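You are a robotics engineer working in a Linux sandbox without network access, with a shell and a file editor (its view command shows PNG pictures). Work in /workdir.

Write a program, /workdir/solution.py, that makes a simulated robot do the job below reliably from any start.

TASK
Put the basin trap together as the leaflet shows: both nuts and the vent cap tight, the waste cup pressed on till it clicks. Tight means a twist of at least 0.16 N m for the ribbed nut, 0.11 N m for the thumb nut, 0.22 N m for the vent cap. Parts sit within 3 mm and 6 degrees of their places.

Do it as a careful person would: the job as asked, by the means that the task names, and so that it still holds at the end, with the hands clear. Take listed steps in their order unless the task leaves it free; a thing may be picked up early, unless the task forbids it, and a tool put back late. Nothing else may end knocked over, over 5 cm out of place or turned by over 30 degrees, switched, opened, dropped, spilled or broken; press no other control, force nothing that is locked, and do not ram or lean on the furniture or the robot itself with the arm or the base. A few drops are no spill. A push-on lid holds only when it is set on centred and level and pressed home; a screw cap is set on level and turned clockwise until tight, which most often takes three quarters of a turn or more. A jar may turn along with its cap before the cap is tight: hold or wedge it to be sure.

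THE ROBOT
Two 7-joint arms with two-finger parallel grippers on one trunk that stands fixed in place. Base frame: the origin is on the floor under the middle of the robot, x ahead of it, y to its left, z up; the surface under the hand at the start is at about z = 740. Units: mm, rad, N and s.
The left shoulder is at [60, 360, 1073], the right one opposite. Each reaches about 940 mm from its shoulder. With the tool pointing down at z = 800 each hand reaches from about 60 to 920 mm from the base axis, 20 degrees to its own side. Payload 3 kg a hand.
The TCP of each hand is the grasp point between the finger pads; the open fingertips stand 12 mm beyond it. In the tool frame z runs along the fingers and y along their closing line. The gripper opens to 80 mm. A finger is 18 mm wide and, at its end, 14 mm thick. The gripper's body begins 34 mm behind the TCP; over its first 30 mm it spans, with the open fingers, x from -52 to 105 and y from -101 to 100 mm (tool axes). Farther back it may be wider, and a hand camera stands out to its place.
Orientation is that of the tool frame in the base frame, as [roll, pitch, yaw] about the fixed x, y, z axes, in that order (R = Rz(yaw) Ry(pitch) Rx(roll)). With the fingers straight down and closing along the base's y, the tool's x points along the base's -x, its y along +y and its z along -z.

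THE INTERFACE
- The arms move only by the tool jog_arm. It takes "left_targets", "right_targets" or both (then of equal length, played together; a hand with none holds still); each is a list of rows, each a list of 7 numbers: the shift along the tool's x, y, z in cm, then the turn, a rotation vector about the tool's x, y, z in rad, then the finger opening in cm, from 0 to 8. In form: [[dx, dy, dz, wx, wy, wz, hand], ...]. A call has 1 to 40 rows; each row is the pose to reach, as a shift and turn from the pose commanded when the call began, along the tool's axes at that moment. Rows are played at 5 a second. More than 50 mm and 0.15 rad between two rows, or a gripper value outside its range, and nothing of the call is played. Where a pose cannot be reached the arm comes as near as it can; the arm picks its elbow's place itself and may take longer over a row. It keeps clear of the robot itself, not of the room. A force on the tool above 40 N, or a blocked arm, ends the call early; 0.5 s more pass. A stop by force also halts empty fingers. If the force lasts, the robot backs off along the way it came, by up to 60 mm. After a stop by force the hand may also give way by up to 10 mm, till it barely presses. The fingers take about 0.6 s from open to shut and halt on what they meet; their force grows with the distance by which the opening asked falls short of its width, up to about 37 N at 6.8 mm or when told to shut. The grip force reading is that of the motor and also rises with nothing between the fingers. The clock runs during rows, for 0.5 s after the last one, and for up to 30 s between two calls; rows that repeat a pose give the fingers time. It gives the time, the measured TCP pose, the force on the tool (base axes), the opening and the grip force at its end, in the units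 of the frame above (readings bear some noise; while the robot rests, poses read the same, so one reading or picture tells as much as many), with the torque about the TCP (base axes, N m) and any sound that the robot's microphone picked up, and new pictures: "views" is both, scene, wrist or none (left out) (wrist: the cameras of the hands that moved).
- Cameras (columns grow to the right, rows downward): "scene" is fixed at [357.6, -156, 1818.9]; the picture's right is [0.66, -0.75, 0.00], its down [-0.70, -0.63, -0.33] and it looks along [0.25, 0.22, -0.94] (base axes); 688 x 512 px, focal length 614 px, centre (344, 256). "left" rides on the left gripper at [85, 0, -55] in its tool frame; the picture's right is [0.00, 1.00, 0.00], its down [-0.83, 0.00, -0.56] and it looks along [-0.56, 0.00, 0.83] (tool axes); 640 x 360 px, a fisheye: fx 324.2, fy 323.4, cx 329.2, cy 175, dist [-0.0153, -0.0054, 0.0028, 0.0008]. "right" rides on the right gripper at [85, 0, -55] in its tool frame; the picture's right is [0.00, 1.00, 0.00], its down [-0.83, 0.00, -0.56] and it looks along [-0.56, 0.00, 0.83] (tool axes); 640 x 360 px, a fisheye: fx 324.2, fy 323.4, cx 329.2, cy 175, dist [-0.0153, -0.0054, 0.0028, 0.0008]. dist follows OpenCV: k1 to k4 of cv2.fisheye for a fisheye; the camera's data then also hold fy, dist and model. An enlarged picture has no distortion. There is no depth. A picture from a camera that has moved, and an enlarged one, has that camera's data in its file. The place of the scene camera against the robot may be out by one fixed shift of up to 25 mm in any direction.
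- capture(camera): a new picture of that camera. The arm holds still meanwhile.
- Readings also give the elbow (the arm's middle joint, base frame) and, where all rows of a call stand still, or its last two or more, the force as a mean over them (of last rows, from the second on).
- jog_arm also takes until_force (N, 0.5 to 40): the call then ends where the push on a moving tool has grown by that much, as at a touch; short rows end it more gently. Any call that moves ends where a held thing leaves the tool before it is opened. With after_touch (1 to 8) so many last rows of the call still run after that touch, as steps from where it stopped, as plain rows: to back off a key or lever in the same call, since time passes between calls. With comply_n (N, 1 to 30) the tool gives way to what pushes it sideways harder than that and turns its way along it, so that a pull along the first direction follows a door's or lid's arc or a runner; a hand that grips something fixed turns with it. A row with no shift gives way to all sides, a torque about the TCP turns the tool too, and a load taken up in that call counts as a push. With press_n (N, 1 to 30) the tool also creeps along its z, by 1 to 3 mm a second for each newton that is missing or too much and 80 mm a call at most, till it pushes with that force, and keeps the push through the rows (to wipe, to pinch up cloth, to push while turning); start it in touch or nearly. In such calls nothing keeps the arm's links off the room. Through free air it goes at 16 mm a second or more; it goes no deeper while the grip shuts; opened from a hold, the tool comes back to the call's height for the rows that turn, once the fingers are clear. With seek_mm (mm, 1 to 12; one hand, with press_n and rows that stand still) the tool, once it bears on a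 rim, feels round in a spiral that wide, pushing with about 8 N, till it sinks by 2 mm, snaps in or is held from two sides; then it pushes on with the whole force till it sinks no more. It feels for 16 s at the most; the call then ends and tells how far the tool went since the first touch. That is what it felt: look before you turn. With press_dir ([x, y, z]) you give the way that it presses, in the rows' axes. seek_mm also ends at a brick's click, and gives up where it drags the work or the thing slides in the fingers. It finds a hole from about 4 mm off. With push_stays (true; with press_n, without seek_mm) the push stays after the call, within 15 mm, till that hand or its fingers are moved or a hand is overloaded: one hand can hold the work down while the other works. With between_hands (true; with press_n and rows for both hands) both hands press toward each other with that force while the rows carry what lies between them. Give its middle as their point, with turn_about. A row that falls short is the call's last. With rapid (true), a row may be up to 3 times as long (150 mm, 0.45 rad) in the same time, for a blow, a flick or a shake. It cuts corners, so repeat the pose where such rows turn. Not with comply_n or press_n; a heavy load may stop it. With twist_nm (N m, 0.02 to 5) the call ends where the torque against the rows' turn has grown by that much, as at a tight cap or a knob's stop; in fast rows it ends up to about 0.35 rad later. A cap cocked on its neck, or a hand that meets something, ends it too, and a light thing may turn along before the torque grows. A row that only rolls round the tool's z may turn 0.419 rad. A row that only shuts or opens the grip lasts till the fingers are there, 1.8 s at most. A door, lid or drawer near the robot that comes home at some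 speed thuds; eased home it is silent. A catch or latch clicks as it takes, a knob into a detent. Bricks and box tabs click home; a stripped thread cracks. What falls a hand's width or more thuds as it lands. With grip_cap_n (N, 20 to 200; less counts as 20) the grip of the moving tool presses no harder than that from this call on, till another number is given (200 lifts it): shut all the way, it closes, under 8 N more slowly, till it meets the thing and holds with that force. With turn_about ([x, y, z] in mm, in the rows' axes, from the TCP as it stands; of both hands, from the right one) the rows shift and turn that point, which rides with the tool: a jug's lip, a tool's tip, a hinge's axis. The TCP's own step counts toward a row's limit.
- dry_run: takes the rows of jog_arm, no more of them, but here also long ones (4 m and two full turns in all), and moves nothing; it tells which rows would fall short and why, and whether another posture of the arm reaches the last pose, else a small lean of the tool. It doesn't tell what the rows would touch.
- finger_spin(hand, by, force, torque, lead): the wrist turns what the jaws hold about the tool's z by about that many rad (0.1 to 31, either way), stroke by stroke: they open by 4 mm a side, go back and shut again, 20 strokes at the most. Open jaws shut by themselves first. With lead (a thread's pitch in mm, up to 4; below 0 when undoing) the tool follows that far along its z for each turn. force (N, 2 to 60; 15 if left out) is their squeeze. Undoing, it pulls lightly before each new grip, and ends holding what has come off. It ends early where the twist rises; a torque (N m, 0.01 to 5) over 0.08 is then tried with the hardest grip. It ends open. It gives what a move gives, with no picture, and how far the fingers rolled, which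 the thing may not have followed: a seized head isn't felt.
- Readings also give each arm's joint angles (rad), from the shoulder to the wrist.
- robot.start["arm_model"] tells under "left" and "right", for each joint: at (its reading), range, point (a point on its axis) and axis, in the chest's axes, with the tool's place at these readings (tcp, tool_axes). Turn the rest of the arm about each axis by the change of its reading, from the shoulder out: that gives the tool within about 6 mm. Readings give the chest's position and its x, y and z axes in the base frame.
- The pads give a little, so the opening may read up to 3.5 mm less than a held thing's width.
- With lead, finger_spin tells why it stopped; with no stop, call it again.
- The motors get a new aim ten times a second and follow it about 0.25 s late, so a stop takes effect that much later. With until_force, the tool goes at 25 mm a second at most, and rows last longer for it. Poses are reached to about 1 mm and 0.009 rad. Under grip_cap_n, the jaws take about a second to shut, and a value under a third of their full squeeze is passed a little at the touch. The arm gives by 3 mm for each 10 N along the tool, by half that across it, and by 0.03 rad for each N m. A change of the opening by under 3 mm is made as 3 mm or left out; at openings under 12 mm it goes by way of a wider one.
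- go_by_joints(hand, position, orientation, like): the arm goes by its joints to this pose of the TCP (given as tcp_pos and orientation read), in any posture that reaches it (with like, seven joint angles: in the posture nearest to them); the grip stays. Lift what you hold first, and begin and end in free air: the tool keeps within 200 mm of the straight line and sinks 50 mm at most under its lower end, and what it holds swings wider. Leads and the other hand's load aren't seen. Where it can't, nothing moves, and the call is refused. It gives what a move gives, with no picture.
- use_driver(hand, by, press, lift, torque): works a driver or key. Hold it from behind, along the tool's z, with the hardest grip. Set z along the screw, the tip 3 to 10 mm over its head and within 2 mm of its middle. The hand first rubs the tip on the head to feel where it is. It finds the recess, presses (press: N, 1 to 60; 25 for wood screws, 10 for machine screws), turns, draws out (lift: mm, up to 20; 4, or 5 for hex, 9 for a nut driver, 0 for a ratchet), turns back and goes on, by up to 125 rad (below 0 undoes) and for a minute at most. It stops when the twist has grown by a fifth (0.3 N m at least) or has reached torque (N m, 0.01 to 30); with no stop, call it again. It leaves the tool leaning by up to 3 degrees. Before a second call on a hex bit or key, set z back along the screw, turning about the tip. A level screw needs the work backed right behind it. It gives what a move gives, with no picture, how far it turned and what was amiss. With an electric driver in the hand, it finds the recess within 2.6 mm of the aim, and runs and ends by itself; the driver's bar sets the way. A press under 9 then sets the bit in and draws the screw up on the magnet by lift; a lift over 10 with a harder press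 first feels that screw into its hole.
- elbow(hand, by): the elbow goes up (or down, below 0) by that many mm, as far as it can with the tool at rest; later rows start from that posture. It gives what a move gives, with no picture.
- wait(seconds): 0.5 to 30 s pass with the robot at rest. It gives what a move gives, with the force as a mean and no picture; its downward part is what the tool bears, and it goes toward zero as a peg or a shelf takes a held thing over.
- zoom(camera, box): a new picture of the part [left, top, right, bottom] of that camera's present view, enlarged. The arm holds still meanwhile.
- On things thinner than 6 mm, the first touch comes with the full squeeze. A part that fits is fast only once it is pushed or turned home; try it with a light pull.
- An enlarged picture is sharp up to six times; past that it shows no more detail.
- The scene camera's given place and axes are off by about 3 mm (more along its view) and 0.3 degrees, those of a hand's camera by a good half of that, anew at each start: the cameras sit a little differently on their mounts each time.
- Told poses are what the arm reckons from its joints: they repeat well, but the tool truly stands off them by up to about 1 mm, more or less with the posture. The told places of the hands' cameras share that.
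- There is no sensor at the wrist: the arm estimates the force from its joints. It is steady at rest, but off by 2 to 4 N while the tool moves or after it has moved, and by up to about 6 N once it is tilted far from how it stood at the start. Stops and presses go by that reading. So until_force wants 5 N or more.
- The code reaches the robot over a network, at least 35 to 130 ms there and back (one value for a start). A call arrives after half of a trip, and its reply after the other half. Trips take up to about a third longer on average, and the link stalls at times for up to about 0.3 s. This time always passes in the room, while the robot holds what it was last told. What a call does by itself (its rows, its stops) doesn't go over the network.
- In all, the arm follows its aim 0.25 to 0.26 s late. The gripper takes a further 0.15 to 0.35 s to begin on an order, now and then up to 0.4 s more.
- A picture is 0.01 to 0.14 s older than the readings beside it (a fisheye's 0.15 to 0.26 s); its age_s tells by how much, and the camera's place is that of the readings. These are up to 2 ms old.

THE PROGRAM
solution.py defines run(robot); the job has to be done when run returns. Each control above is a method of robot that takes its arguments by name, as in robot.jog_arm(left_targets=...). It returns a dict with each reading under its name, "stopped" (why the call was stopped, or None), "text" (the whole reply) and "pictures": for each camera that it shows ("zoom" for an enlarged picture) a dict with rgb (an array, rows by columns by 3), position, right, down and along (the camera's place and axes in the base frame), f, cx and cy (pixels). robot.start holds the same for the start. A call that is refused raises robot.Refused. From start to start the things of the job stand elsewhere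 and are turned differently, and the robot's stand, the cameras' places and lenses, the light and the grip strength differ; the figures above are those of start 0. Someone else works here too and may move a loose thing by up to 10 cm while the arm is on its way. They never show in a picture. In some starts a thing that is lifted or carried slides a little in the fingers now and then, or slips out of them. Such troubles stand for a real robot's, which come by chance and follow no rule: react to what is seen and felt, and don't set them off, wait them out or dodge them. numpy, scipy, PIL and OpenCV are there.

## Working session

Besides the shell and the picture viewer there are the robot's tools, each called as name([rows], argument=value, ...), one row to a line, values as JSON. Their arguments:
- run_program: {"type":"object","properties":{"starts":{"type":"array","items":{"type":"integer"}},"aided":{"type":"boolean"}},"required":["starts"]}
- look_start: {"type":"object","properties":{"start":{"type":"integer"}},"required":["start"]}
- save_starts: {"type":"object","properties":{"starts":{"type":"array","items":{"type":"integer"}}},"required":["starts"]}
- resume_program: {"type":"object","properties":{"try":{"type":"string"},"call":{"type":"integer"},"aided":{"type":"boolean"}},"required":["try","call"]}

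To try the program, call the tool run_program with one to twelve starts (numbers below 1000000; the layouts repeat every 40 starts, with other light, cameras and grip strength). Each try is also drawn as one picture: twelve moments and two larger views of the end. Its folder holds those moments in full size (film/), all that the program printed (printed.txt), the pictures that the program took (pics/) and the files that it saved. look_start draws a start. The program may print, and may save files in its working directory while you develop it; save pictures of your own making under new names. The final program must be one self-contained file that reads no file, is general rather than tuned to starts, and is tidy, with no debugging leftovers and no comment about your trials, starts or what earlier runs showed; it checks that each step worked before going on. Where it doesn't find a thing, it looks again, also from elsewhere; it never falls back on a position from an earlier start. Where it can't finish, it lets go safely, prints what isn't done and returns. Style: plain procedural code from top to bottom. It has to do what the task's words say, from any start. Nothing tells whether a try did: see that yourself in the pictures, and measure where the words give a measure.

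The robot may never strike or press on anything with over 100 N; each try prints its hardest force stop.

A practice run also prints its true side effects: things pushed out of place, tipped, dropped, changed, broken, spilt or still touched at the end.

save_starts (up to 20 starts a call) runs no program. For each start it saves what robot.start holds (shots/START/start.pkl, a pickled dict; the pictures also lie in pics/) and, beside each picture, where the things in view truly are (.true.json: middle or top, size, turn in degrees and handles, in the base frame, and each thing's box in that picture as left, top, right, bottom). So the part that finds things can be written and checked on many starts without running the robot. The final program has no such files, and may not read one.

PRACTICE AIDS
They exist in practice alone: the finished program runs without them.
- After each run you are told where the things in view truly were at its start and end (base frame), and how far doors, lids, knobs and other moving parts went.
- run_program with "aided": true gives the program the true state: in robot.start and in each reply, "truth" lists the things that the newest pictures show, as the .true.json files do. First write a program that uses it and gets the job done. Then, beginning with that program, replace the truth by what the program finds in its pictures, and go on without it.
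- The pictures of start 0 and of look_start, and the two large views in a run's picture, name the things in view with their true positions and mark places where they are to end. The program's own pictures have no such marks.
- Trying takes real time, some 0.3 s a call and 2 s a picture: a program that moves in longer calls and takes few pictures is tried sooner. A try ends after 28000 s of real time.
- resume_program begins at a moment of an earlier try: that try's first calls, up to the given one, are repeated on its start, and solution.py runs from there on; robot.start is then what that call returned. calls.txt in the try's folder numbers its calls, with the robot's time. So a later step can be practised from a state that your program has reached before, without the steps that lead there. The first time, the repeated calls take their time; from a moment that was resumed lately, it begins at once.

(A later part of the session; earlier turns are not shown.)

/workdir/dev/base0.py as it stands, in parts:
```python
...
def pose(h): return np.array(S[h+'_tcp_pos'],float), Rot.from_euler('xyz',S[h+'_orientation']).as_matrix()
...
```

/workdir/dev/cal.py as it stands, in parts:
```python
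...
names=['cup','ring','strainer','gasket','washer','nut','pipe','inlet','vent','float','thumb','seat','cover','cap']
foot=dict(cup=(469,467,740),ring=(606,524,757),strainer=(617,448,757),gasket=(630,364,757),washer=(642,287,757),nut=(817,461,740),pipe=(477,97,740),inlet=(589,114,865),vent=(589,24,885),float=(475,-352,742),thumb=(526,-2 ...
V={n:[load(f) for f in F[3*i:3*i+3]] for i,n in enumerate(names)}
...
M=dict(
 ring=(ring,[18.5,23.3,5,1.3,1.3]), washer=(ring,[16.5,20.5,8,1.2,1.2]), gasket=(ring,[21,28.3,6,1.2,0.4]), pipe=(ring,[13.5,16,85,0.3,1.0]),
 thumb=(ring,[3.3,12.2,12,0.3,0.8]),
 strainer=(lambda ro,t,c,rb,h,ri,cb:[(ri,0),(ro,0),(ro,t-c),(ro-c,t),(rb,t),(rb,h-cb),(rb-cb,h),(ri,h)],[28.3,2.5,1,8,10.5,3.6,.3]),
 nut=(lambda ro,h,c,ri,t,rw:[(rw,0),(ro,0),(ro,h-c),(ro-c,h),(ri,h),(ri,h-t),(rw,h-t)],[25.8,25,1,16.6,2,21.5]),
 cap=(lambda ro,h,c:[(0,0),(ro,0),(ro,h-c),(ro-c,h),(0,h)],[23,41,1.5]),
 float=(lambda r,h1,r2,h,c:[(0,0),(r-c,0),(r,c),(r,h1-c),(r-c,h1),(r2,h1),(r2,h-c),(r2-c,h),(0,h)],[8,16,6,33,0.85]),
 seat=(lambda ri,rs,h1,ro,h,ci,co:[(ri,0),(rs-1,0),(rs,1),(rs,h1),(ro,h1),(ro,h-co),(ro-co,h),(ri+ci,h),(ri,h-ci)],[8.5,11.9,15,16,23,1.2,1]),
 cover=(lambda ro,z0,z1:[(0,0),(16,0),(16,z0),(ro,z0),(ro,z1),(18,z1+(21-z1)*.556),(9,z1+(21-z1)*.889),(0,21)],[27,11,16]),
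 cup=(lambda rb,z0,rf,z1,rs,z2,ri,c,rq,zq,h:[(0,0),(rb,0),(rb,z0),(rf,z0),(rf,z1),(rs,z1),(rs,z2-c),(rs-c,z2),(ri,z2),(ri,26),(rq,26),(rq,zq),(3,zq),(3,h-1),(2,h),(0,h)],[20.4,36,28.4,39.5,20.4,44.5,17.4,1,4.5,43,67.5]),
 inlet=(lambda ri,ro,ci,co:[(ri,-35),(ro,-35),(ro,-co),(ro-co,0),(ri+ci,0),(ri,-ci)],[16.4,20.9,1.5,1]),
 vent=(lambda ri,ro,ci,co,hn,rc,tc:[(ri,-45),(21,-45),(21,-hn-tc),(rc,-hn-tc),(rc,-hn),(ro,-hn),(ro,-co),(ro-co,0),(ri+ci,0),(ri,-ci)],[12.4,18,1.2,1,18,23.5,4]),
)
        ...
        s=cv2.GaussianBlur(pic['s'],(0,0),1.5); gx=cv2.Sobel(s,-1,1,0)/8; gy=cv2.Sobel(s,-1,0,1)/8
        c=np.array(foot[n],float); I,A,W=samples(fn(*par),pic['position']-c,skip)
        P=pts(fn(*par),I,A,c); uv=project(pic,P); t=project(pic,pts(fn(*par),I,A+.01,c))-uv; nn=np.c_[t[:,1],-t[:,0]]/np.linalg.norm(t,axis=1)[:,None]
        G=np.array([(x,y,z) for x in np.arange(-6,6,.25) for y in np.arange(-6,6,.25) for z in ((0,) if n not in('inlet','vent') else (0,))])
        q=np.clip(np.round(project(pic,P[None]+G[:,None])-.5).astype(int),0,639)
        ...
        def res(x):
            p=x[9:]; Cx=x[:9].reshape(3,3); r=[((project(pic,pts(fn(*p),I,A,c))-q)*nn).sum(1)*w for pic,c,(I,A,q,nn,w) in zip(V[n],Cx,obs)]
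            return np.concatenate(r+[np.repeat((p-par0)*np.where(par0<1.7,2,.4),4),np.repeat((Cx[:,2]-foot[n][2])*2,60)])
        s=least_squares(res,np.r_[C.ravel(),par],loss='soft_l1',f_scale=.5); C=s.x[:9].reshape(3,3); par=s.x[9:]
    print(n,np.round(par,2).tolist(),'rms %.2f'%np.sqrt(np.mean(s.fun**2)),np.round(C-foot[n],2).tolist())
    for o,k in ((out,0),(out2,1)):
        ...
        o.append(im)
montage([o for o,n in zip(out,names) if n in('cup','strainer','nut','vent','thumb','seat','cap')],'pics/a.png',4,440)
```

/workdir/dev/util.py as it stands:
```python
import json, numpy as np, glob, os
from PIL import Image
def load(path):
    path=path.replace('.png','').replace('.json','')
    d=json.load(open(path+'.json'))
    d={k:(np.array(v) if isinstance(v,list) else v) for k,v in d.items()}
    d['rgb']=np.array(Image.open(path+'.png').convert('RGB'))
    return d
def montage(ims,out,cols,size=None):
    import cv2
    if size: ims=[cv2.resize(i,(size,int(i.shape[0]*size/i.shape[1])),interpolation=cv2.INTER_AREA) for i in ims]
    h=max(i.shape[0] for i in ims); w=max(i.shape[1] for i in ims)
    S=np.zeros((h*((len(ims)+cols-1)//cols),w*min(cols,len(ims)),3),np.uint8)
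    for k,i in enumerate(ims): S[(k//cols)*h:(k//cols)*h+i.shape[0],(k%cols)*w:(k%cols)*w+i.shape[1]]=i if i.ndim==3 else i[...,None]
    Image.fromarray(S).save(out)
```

View /workdir/pics/a.png

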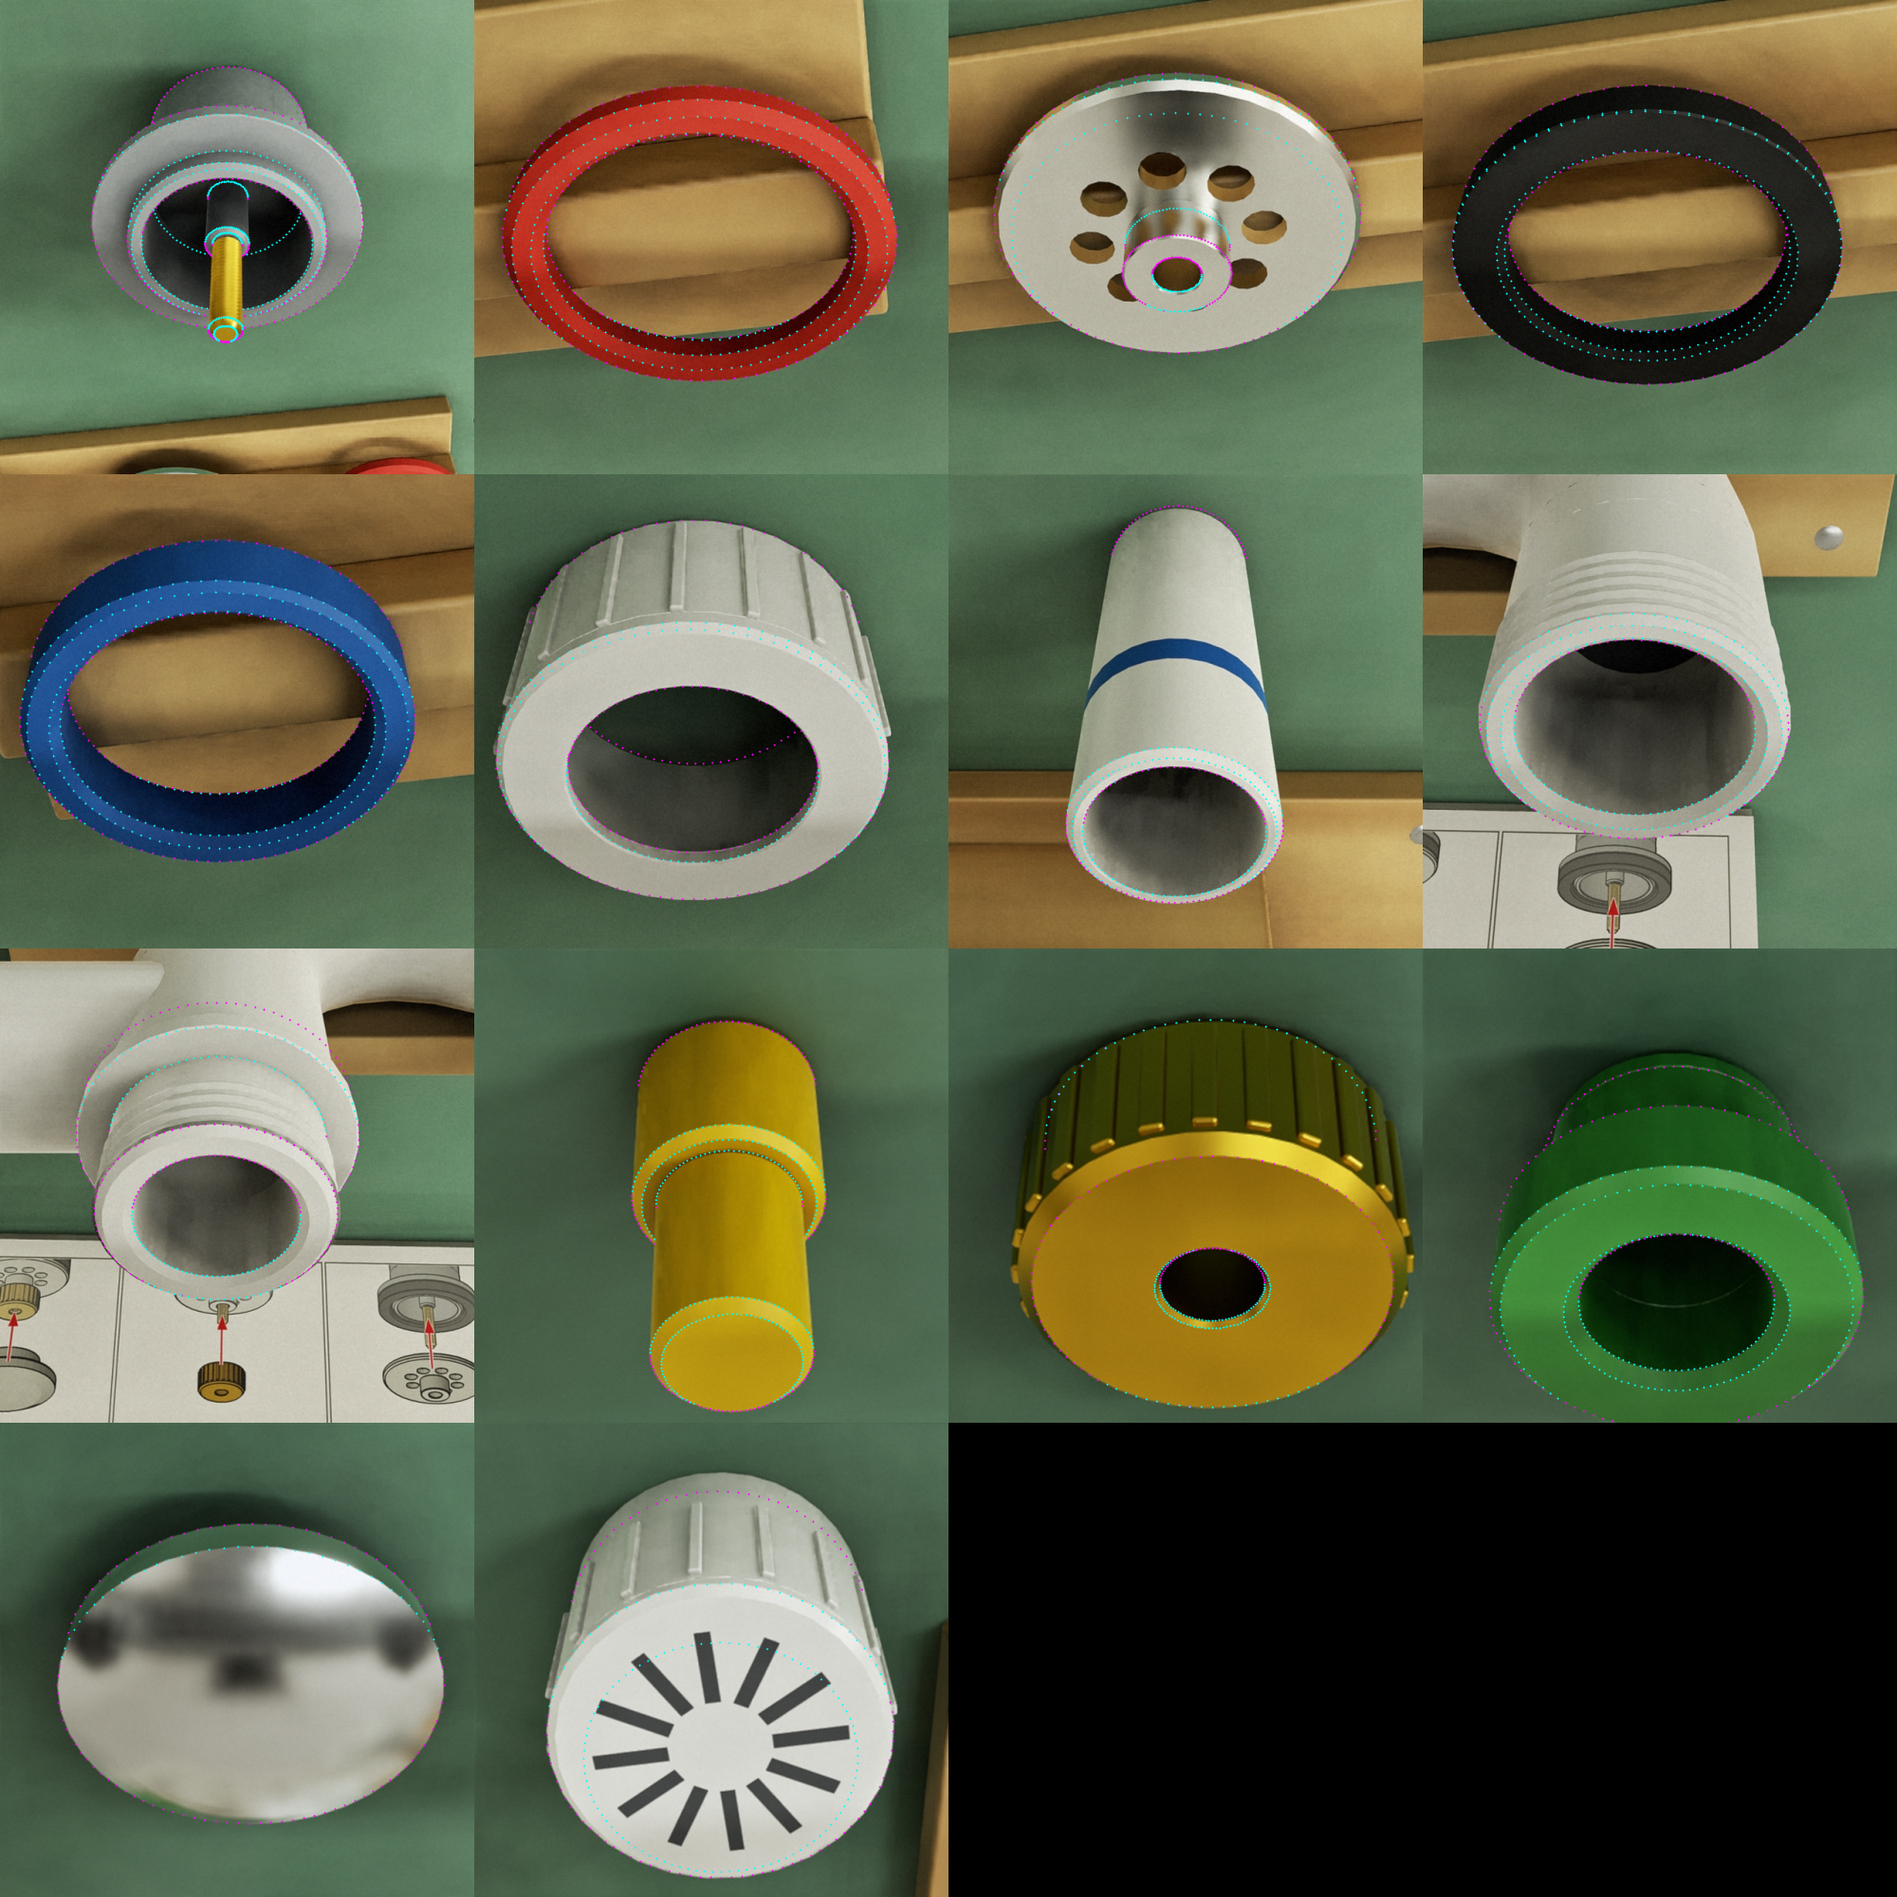

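```bash
cd /workdir; python3 - <<'EOF'
s=open('dev/cal.py').read()
s=s.replace("float=(475,-352,740),thumb=(526,-230,740),seat=(586,-154,740),cover=(420,-106,740),cap=(538,-76,740)","float=(475,-352,742),thumb=(526,-230,742),seat=(586,-154,742),cover=(420,-106,742),cap=(538,-76,742)")
s=s.replace("inlet=(591,115,866),vent=(591,25,887)","inlet=(589,114,865),vent=(589,24,885)").replace("else (-2,0,2)","else (0,)")
s=s.replace("(p-par0)*1.0,np.repeat((Cx[:,2]-Cx[:,2].mean())*2,60),np.repeat((Cx[0]-Cx[1])*1,30)","np.repeat((p-par0)*np.where(par0<1.7,2,.4),4),np.repeat((Cx[:,2]-foot[n][2])*2,60)")
s=s.replace("[3.3,12,12,0.3,0.8]","[3.3,12.2,12,0.3,0.8]").replace("[28.5,3,1,8,11,3.6,.5]","[28.3,2.5,1,8,10.5,3.6,.3]").replace("[25.3,25,1,16.5,2,21.5]","[25.8,25,1,16.6,2,21.5]")
s=s.replace("[22.3,41,1.2]","[23,41,1.5]").replace("[8.5,11,15,16,23,1,1]","[8.5,11.9,15,16,23,1.2,1]").replace("[11.5,18,1,1,20,23.5,4]","[12.4,18,1.2,1,18,23.5,4]").replace("[16.5,21,1,1]","[16.4,20.9,1.5,1]")
s=s.replace("[21,28.5,6,1.2,1.0]","[21,28.3,6,1.2,0.4]").replace("[18.5,23.5,4.5,1.2,1.2]","[18.5,23.3,5,1.3,1.3]").replace("[21,36,28.5,39,20.5,44,17,1,4.5,44.5,68]","[20.4,36,28.4,39.5,20.4,44.5,17.4,1,4.5,43,67.5]").replace("[8,16,6,33,0.8]","[8,16,6,33,0.85]")
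s=s.replace("np.round(par,2),","np.round(par,2).tolist(),").replace("montage(out,'pics/a.png',4,500);montage(out2,'pics/b.png',4,500)","montage([o for o,n in zip(out,names) if n in('cup','strainer','nut','vent','thumb','seat','cap')],'pics/a.png',4,440)")
open('dev/cal.py','w').write(s)
EOF
python3 dev/cal.py
```

```text
cup [19.49, 37.78, 28.05, 41.17, 20.19, 46.23, 17.21, 0.96, 4.49, 44.62, 68.98] rms 0.45 [[-1.04, -2.32, 0.1], [-0.14, -1.39, 0.07], [-1.42, 0.32, -0.16]]
ring [18.45, 23.26, 4.97, 1.3, 1.3] rms 0.53 [[-0.79, -1.88, 0.91], [-0.99, -0.84, -0.09], [-1.83, 0.26, -0.03]]
strainer [28.27, 4.84, 3.85, 7.98, 9.8, 3.58, -0.01] rms 0.66 [[1.59, -1.69, 0.1], [-0.3, -1.41, -0.11], [-0.87, -0.99, 0.06]]
gasket [20.85, 28.19, 5.85, 0.99, 0.14] rms 0.41 [[0.38, -1.85, 0.32], [-0.75, -0.76, 0.01], [-1.03, -0.39, -0.11]]
washer [16.53, 20.65, 6.13, 0.02, -0.03] rms 0.63 [[0.2, -2.03, -0.4], [0.64, -1.49, 0.27], [-1.53, 0.12, -0.09]]
nut [25.46, 24.47, 0.08, 16.47, 1.52, 22.04] rms 1.06 [[-0.52, -2.62, 1.73], [-2.49, -1.59, -0.16], [-2.16, 0.32, 0.01]]
pipe [13.28, 15.86, 84.53, 0.0, 0.91] rms 0.36 [[-0.83, -1.73, -0.09], [-0.97, -2.02, -0.02], [-1.48, -0.6, 0.08]]
inlet [16.33, 20.78, 1.52, 1.02] rms 0.37 [[-0.53, -0.34, 0.28], [0.43, -0.32, -0.08], [-0.62, 1.12, -0.01]]
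vent [12.44, 17.9, 1.22, 1.22, 17.91, 23.27, 4.08] rms 0.49 [[0.77, -1.08, 0.64], [-0.01, -0.17, -0.36], [-1.16, 0.39, 0.12]]
float [7.98, 17.52, 6.03, 34.49, 1.74] rms 0.63 [[1.67, 1.41, 0.07], [-0.02, 1.24, -0.05], [1.74, -0.05, 0.01]]
thumb [3.33, 11.45, 12.85, 0.34, -0.0] rms 0.83 [[0.1, 1.61, 0.08], [0.84, 1.32, 0.01], [1.63, 0.72, -0.04]]
seat [8.62, 12.66, 11.56, 16.39, 20.44, 1.23, 1.04] rms 1.52 [[1.88, 1.75, 3.52], [0.85, 0.71, -0.71], [0.94, -1.19, 0.13]]
cover [26.77, 12.16, 17.14] rms 0.31 [[-0.47, 1.9, 0.01], [0.05, 1.31, -0.01], [1.48, 1.95, 0.0]]
cap [23.0, 40.57, 1.22] rms 0.60 [[1.18, 1.5, 0.7], [1.26, 1.09, -0.16], [1.12, -0.05, -0.05]]
```

View /workdir/pics/a.png

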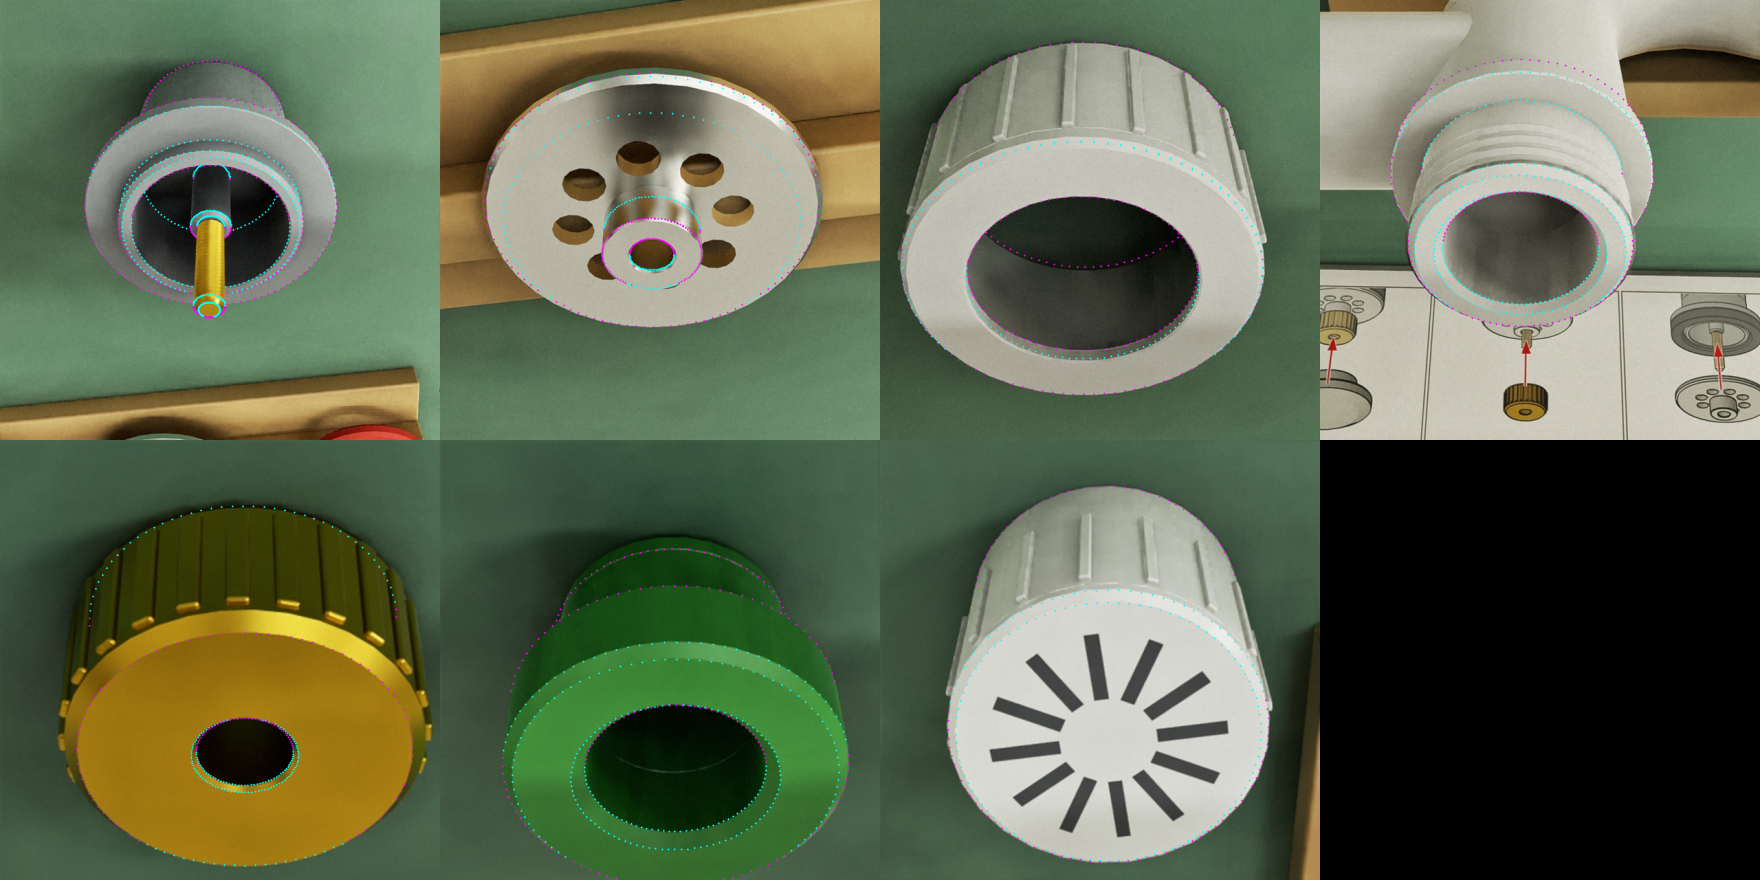

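```bash
cd /workdir; mkdir -p src; cat > src/10_shapes.py <<'EOF'
"""Puts the basin trap together as the leaflet shows. Units: mm, rad, N."""
import cv2
import numpy as np
from scipy.optimize import least_squares
from scipy.spatial.transform import Rotation

UP = np.array([0.0, 0.0, 1.0])
TABLE = 740.0


# ---------------------------------------------------------------- the parts

def ring_profile(inner, outer, height, inner_bevel, outer_bevel):
    a, b = inner_bevel, outer_bevel
    return [(inner + a, 0), (outer - b, 0), (outer, b), (outer, height - b), (outer - b, height),
            (inner + a, height), (inner, height - a), (inner, a)]


# Every part is round. Its half section is a list of (radius, height over its foot).
# The two necks of the trap body count their heights from their rims.
PROFILE = {
    'pipe': [(13.35, 0), (15, 0), (15.95, 1), (15.95, 84), (15, 85), (13.35, 85)],
    'washer': ring_profile(16.5, 20.65, 8, 1.0, 0.8),
    'nut': [(22, 0), (25.9, 0), (25.9, 23.6), (24.5, 25), (16.75, 25), (16.75, 23.4), (22, 23.4)],
    'ring': ring_profile(18.55, 23.4, 5, 1.3, 1.3),
    'seat': [(8.45, 0), (10.8, 0), (12, 1.2), (12, 14.3), (16, 14.3), (16, 22), (15, 23), (9.65, 23), (8.45, 21.8)],
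    'float': [(0, 0), (7.1, 0), (8, 0.9), (8, 15), (7.1, 15.9), (6, 15.9), (6, 31.8), (5.15, 32.7), (0, 32.7)],
    'cap': [(18.5, 0), (23, 0), (23, 39.5), (21.7, 40.8), (0, 40.8), (0, 38), (18.5, 38)],
    'cup': [(16.5, 0), (20.4, 0), (20.4, 35.8), (28.3, 35.8), (28.3, 39.2), (20.4, 39.2), (20.4, 43.3), (19.4, 44.3),
            (17.35, 44.3), (17.35, 26), (4.5, 26), (4.5, 42.7), (3, 42.7), (3, 66.5), (2, 67.5), (0, 67.5), (0, 22),
            (16.5, 22)],
    'gasket': ring_profile(20.9, 28.3, 6, 1.0, 0.4),
    'strainer': [(3.6, 0), (28.3, 0), (28.3, 2), (27.3, 3), (8, 3), (8, 11), (3.6, 11)],
    'thumb': ring_profile(3.35, 12.5, 12.4, 0.35, 1.0),
    'cover': [(13, 0), (16, 0), (16, 11), (26.9, 11), (26.9, 16), (18, 18.8), (9, 20.4), (0, 21), (0, 12), (13, 12)],
    'inlet': [(16.4, -40), (20.85, -40), (20.85, -1), (19.85, 0), (17.9, 0), (16.4, -1.5)],
    'vent': [(12.5, -45), (20.85, -45), (20.85, -22), (23.35, -22), (23.35, -18), (17.95, -18), (17.95, -1.2),
             (16.75, 0), (13.7, 0), (12.5, -1.2)],
}
RADIUS = {name: max(r for r, z in section) for name, section in PROFILE.items()}
HEIGHT = {name: max(z for r, z in section) for name, section in PROFILE.items()}


# ---------------------------------------------------------------- geometry

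def unit(v):
    return v / np.maximum(np.linalg.norm(v, axis=-1, keepdims=True), 1e-9)


def turn(vector):
    return Rotation.from_rotvec(vector).as_matrix()


def angle_between(a, b):
    return float(np.arccos(np.clip(a @ b, -1, 1)))


def swing(a, b):
    """The shortest turn that takes the direction a to b."""
    normal = np.cross(a, b)
    if np.linalg.norm(normal) < 1e-6:
        normal = np.cross(a, [0.6, 0.8, 0.0])
    return turn(unit(normal) * angle_between(a, b))


def circle(radius, height, count):
    a = (np.arange(count) + 0.5) * 2 * np.pi / count
    return np.c_[radius * np.cos(a), radius * np.sin(a), np.full(count, float(height))]


def hull_points(name, foot, axis, above=-99):
    """Points on the rims of a part that stands with its foot and axis as given."""
    local = np.vstack([circle(r, max(z, above), 20) for r, z in PROFILE[name]])
    return foot + local @ swing(UP, axis).T


def project(picture, points):
    """The pixels at which a picture shows points of the base frame."""
    d = (points - picture['position']) @ np.array([picture['right'], picture['down'], picture['along']]).T
    x, y, z = d[..., 0], d[..., 1], d[..., 2]
    if picture.get('model') == 'fisheye':
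        r = np.maximum(np.hypot(x, y), 1e-6)
        t = np.arctan2(r, z)
        scale = t * np.polyval([*picture['dist'][::-1], 1], t * t) / r
    else:
        scale = 1 / np.maximum(z, 1e-3)
    return np.stack([picture['cx'] - 0.5 + picture['f'] * x * scale,
                     picture['cy'] - 0.5 + picture.get('fy', picture['f']) * y * scale], -1)


def paint_hull(mask, picture, points, value=1):
    pixels = np.clip(project(picture, points), -5000, 5000).round().astype(np.int32)
    cv2.fillConvexPoly(mask, cv2.convexHull(pixels), value)


EOF
cat > src/20_fit.py <<'EOF'
# ---------------------------------------------------------------- measuring a part by its edges

def solid_at(name, points):
    """Which points, given in a part's own frame, lie in its material."""
    section = np.zeros((1400, 320), np.uint8)
    cv2.fillPoly(section, [np.round((np.array(PROFILE[name]) + [0, 50]) * 10).astype(np.int32)], 1)
    section = cv2.erode(section, np.ones((3, 3), np.uint8))
    rows = np.clip((points[..., 2] + 50.05) * 10, 0, 1399).astype(int)
    columns = np.clip((np.hypot(points[..., 0], points[..., 1]) + 0.05) * 10, 0, 319).astype(int)
    return section[rows, columns] > 0


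def visible_edges(name, eye, above):
    """Points, tangents and weights of the edges seen from eye, in the part's frame. Outlines weigh 1, creases less."""
    section = np.array(PROFILE[name], float)
    points, tangents, weights = [], [], []
    for i, (r, z) in enumerate(section):
        r_next, z_next = section[(i + 1) % len(section)]
        sides = unit(np.array([section[i] - section[i - 1], [r_next - r, z_next - z]]))
        if r > 1 and sides[0] @ sides[1] < 0.95:
            radial = circle(1, 0, int(24 + 2.5 * r))
            rim = radial * r + UP * z
            facing = [((radial * dz - UP * dr) * (eye - rim)).sum(1) > 0 for dr, dz in sides]
            convex = sides[0, 0] * sides[1, 1] > sides[0, 1] * sides[1, 0]
            keep = facing[0] | facing[1] if convex else facing[0] & facing[1]
            points.append(rim[keep])
            tangents.append(np.cross(UP, radial)[keep])
            weights.append(np.where(facing[0] ^ facing[1], 1.0, 0.4 if convex else 0.15)[keep])
        if r > 1 and r_next == r and z_next - z > 4 and np.hypot(*eye[:2]) > r + 1:
            heights = np.arange(z + 1, z_next - 0.5, 1.5)
            for sign in (-1, 1):
                a = np.arctan2(eye[1], eye[0]) + sign * np.arccos(r / np.hypot(*eye[:2]))
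                points.append([r * np.cos(a), r * np.sin(a), 0] + np.outer(heights, UP))
                tangents.append(np.tile(UP, (len(heights), 1)))
                weights.append(np.full(len(heights), 0.15 if name in ('nut', 'cap', 'thumb', 'inlet', 'vent') else 1.0))
    points, tangents, weights = np.vstack(points), np.vstack(tangents), np.concatenate(weights)
    rays = points[:, None] + unit(eye - points)[:, None] * np.geomspace(0.3, 90, 160)[:, None]
    keep = ~solid_at(name, rays).any(1) & (points[:, 2] >= above)
    return points[keep], tangents[keep], weights[keep]


def edge_maps(smooth):
    """For twelve directions, how clearly each pixel lies on an edge across that direction, from 0 to 1."""
    gx, gy = cv2.Sobel(smooth, -1, 1, 0) / 8, cv2.Sobel(smooth, -1, 0, 1) / 8
    xx, xy, yy = (cv2.GaussianBlur(m.sum(2), (0, 0), 0.8) for m in (gx * gx, gx * gy, gy * gy))
    grain = float(np.median(np.sqrt(xx + yy)))
    across = [np.sqrt(np.abs(xx * c * c + 2 * xy * c * s + yy * s * s))
              for c, s in ((float(np.cos(a)), float(np.sin(a))) for a in np.arange(12) * np.pi / 12)]
    clear = [np.maximum(across[k] - across[(k + 6) % 12] - 0.6 * grain, 0) for k in range(12)]
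    return [m / (m + 1.0 + grain) for m in clear], grain


def spread_maps(maps, width):
    """The edge maps with their edges widened by so many pixels, and how many times smaller they are made."""
    shrink = max(1, int(width / 1.5))
    size = 2 * int(width * 0.6) + 1
    wide = [cv2.dilate(m, np.ones((size, size), np.uint8))[::shrink, ::shrink] for m in maps]
    return np.array([np.pad(cv2.GaussianBlur(m, (0, 0), 0.6 * width / shrink), 1) for m in wide]), shrink


def fit_part(picture, name, foot, axis=UP, sideways=6.0, depth=4.0, tilt=0.0, above=-30):
    """Lays a part's edges over those of an enlarged picture, searching so far round the given pose.

    Gives its foot, its axis and the share of its outline that lies on edges of the picture."""
    smooth = cv2.GaussianBlur(np.sqrt(picture['rgb'].astype(np.float32)) * 16, (0, 0), 1.1)
    maps, grain = edge_maps(smooth)
    hidden = np.pad(picture.get('hidden', np.zeros(smooth.shape[:2], np.uint8))[3:-3, 3:-3], 3, constant_values=1)
    limit = np.array(hidden.shape[::-1]) - 1
    frame = swing(UP, axis)
    top = foot + axis * HEIGHT[name]
    sight = swing(UP, unit(top - picture['position']))
    px_per_mm = picture['f'] / ((top - picture['position']) @ picture['along'])
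    span = np.array([sideways, sideways, depth, tilt, tilt])
    lever = max(RADIUS[name], 0.5 * (HEIGHT[name] - max(above, 0)))
    per_mm = np.array([1, 1, np.linalg.norm(top - picture['position']) / lever, 1.5 / lever, 1.5 / lever])

    def poses(x):
        return top + x[:, :3] @ sight.T, frame @ turn(np.c_[x[:, 3:], np.zeros(len(x))])

    def pixels(x, points):
        tops, frames = poses(x)
        return project(picture, tops[:, None] + (points - UP * HEIGHT[name]) @ frames.transpose(0, 2, 1))

    def edges(x):
        tops, frames = poses(x[None])
        eye = (picture['position'] - tops[0]) @ frames[0] + UP * HEIGHT[name]
        points, tangents, weights = visible_edges(name, eye, above)
        at = pixels(x[None], points)[0]
        normals = unit(pixels(x[None], points + 0.1 * tangents)[0] - at)[:, ::-1] * [1, -1]
        u, v = np.clip(at.round(), 0, limit).astype(int).T
        keep = hidden[v, u] == 0
        return points[keep], normals[keep], weights[keep]

    def scores(x, seen, spread):
        (points, normals, weights), (wide, shrink) = seen, spread
        bins = np.round(np.arctan2(normals[:, 1], normals[:, 0]) * 12 / np.pi).astype(int) % 12
        at = np.clip(pixels(x, points) / shrink + 1.5, 0, np.array(wide.shape[:0:-1]) - 1).astype(int)
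        return wide[bins, at[..., 1], at[..., 0]] @ weights / max(weights.sum(), 1)

    def snap(x, seen, reach):
        points, normals, weights = seen
        at = pixels(x[None], points)[0]
        steps = np.arange(-reach - 1.5, reach + 1.6, 0.5)
        line = (at[:, None] + normals[:, None] * steps[:, None]).astype(np.float32)
        along = normals[:, None, ::-1].astype(np.float32) * np.float32([1, -1])
        colours = sum(cv2.remap(smooth, line + k * along, None, cv2.INTER_LINEAR) for k in (-4, -2, 0, 2, 4)) / 5
        slope = np.linalg.norm(colours[:, 4:] - colours[:, :-4], axis=2) / 2
        before, here, after = slope[:, :-2], slope[:, 1:-1], slope[:, 2:]
        peaks = np.where((here >= before) & (here > after), here, 0)
        pick = np.arange(len(at)), (peaks * np.exp(-(steps[3:-3] / reach) ** 2)).argmax(1)
        shift = steps[3:-3][pick[1]] + 0.25 * (after - before)[pick] / np.maximum((2 * here - before - after)[pick], 1e-6)
        clear = np.clip(peaks[pick] / (0.5 + grain) - 0.7, 0, 1)
        return at + normals * np.where(clear > 0, shift, 0)[:, None], clear

    random = np.random.default_rng(0)
    cloud = random.uniform(-1, 1, (2500, 5)) * span * random.choice([0.3, 1, 1], (2500, 5))
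    best = np.zeros(5)
    for blur in (1.6, 0.8, 0.4, 0.2, 0.1):
        if blur > 0.4 and (span / per_mm).max() < 3 * blur:
            continue
        spread = spread_maps(maps, max(blur * px_per_mm, 1.0))
        for _ in range(3):
            seen = edges(best)
            if len(seen[0]) < 15:
                return foot, axis, 0.0
            leaders = cloud[np.argsort(-scores(cloud, seen, spread))[:30]]
            best = leaders[0]
            noise = random.normal(0, 1, (600, 5)) * np.minimum(blur * per_mm, span / 2) * random.choice([0.3, 0.7, 1.5], (600, 1))
            cloud = np.clip(np.vstack([leaders, np.tile(leaders, (20, 1)) + noise]), -1.2 * span, 1.2 * span)
    seen = points, normals, weights = edges(best)
    if len(points) < 15:
        return foot, axis, 0.0
    for reach in (2.5, 2.0, 1.5):
        found, clear = snap(best, seen, reach)

        def misses(y):
            return np.r_[((pixels((y * span)[None], points)[0] - found) * normals).sum(1) * np.sqrt(weights) * clear, y]

        best = least_squares(misses, best / np.maximum(span, 1e-9), loss='soft_l1', f_scale=0.5).x * span
    tops, frames = poses(best[None])
    share = float(np.average(snap(best, seen, 2.0)[1], weights=weights ** 3))
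    return tops[0] - frames[0][:, 2] * HEIGHT[name], frames[0][:, 2], share


EOF
cat >> dev/util.py <<'EOF'
def lib(upto='99'):
    ns={}
    for f in sorted(glob.glob('/workdir/src/*.py')):
        if os.path.basename(f)[:2]<=upto: exec(compile(open(f).read(),f,'exec'),ns)
    return ns
EOF
cat > dev/dbg.py <<'EOF'
def overlay(pic,name,foot,axis,above=-30,text=''):
    im=pic['rgb'].copy(); Fm=swing(UP,axis)
    if 'hidden' in pic: im[pic['hidden']>0]=im[pic['hidden']>0]//2+np.uint8([60,0,0])
    P,T,W=visible_edges(name,(pic['position']-foot)@Fm,above)
    for (u,v),w in zip(project(pic,foot+P@Fm.T),W):
        if abs(u)<5000 and abs(v)<5000: cv2.circle(im,(int(round(u)),int(round(v))),2,(255,0,255) if w==1 else (0,255,255),-1)
    cv2.putText(im,text,(5,30),0,1,(255,255,0),2)
    return im
EOF
cat > dev/t_fit.py <<'EOF'
import sys,time; sys.path.insert(0,'dev')
from util import *
globals().update(lib('20')); exec(open('dev/dbg.py').read())
F=sorted(glob.glob('runs/004_start11/pics/*zoom.png')); F=F[:27]+F[30:]
foot=dict(cup=(469,467,740),ring=(606,524,757),strainer=(617,448,757),gasket=(630,364,757),washer=(642,287,757),nut=(817,461,740),pipe=(477,97,740),inlet=(589,114,865),vent=(589,24,885),float=(475,-352,740),thumb=(526,-230,740),seat=(586,-154,740),cover=(420,-106,740),cap=(538,-76,740))
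out=[];rng=np.random.default_rng(1);t0=time.time()
for i,n in enumerate(foot):
    s=n.ljust(9)
    for k in range(3):
        pic=load(F[3*i+k]); f,a,q=fit_part(pic,n,np.array(foot[n])+rng.uniform(-3,3,3)*[1,1,.3],sideways=8,depth=6)
        s+=' %s %.2f'%(np.round(f-foot[n],1),q)
        if k==0:
            out.append(overlay(pic,n,f,a)); f,a,q=fit_part(pic,n,np.array(foot[n])+0.,sideways=5,depth=6,tilt=.25); s+=' (tilt %s %.2f)'%(np.round(np.degrees(a[:2]),1),q)
    print(s)
print(time.time()-t0)
montage([out[i] for i in (0,2,5,10,11)],'pics/a.png',5,400)
EOF
python3 dev/t_fit.py
```

```text
cup       [-0.3 -2.3  1.2] 0.94 (tilt [-0.3 -0. ] 0.95) [ 0.3 -1.4  0.2] 0.96 [-1.4 -0.8 -0.6] 0.94
ring      [-0.3 -1.9  0.5] 0.97 (tilt [-0.2  0. ] 0.97) [-0.7 -0.8 -1.3] 0.99 [-1.8 -0.4 -1.1] 0.99
strainer  [ 0.3 -1.7  0.7] 0.83 (tilt [-0.5  0. ] 0.89) [-0.2 -1.4 -1.6] 0.94 [-0.9 -1.  -0.9] 0.94
gasket    [ 0.4 -1.8  0.2] 0.99 (tilt [-0.1  0. ] 0.99) [-0.6 -0.8 -0.6] 0.98 [-1.  -0.7 -0.7] 0.99
washer    [ 0.2 -2.  -1.4] 0.98 (tilt [-0.2  0.1] 0.98) [ 0.5 -1.5 -0.3] 0.99 [-1.5  0.1 -1. ] 0.98
nut       [ 0.  -2.6  1.5] 0.70 (tilt [-1.1 -0. ] 0.81) [-1.7 -1.6 -2.6] 0.82 [-2.1 -0.7 -1.5] 0.83
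pipe      [-0.3 -1.8 -1. ] 0.98 (tilt [-0.3  0.1] 0.98) [-0.8 -2.1 -1.3] 0.98 [-1.5 -0.9 -0.9] 0.99
inlet     [-0.3 -0.4  0. ] 0.94 (tilt [-0.1  0.1] 0.94) [ 0.7 -0.3 -1.1] 0.80 [-0.6  0.7 -0.9] 0.82
vent      [ 0.9 -1.1  0.5] 0.87 (tilt [0.  0.1] 0.87) [ 0.3 -0.2 -1.5] 0.88 [-1.2  0.2 -0.1] 0.81
float     [1.5 1.4 3.2] 0.99 (tilt [-0.2 -0. ] 1.00) [0.  1.2 2.7] 0.99 [1.7 0.1 3.2] 0.99
thumb     [0.3 1.6 2.3] 0.93 (tilt [-0.1 -0.2] 0.88) [1.  1.3 1.7] 0.80 [1.7 0.3 1.5] 0.98
seat      [-0.2  1.7  4.9] 0.96 (tilt [-0.6 -0.3] 0.99) [-0.2  0.7  2.5] 0.89 [0.8 1.4 4.1] 0.94
cover     [-0.   1.9  2.7] 0.99 (tilt [-0.3 -0.2] 1.00) [0.3 1.3 2.2] 0.92 [1.5 1.4 2.2] 0.97
cap       [1.1 1.5 2.8] 0.96 (tilt [-0.4 -0.1] 0.98) [1.3 1.1 1.4] 0.95 [ 1.1 -0.1  1.6] 0.96
27.876388549804688
```

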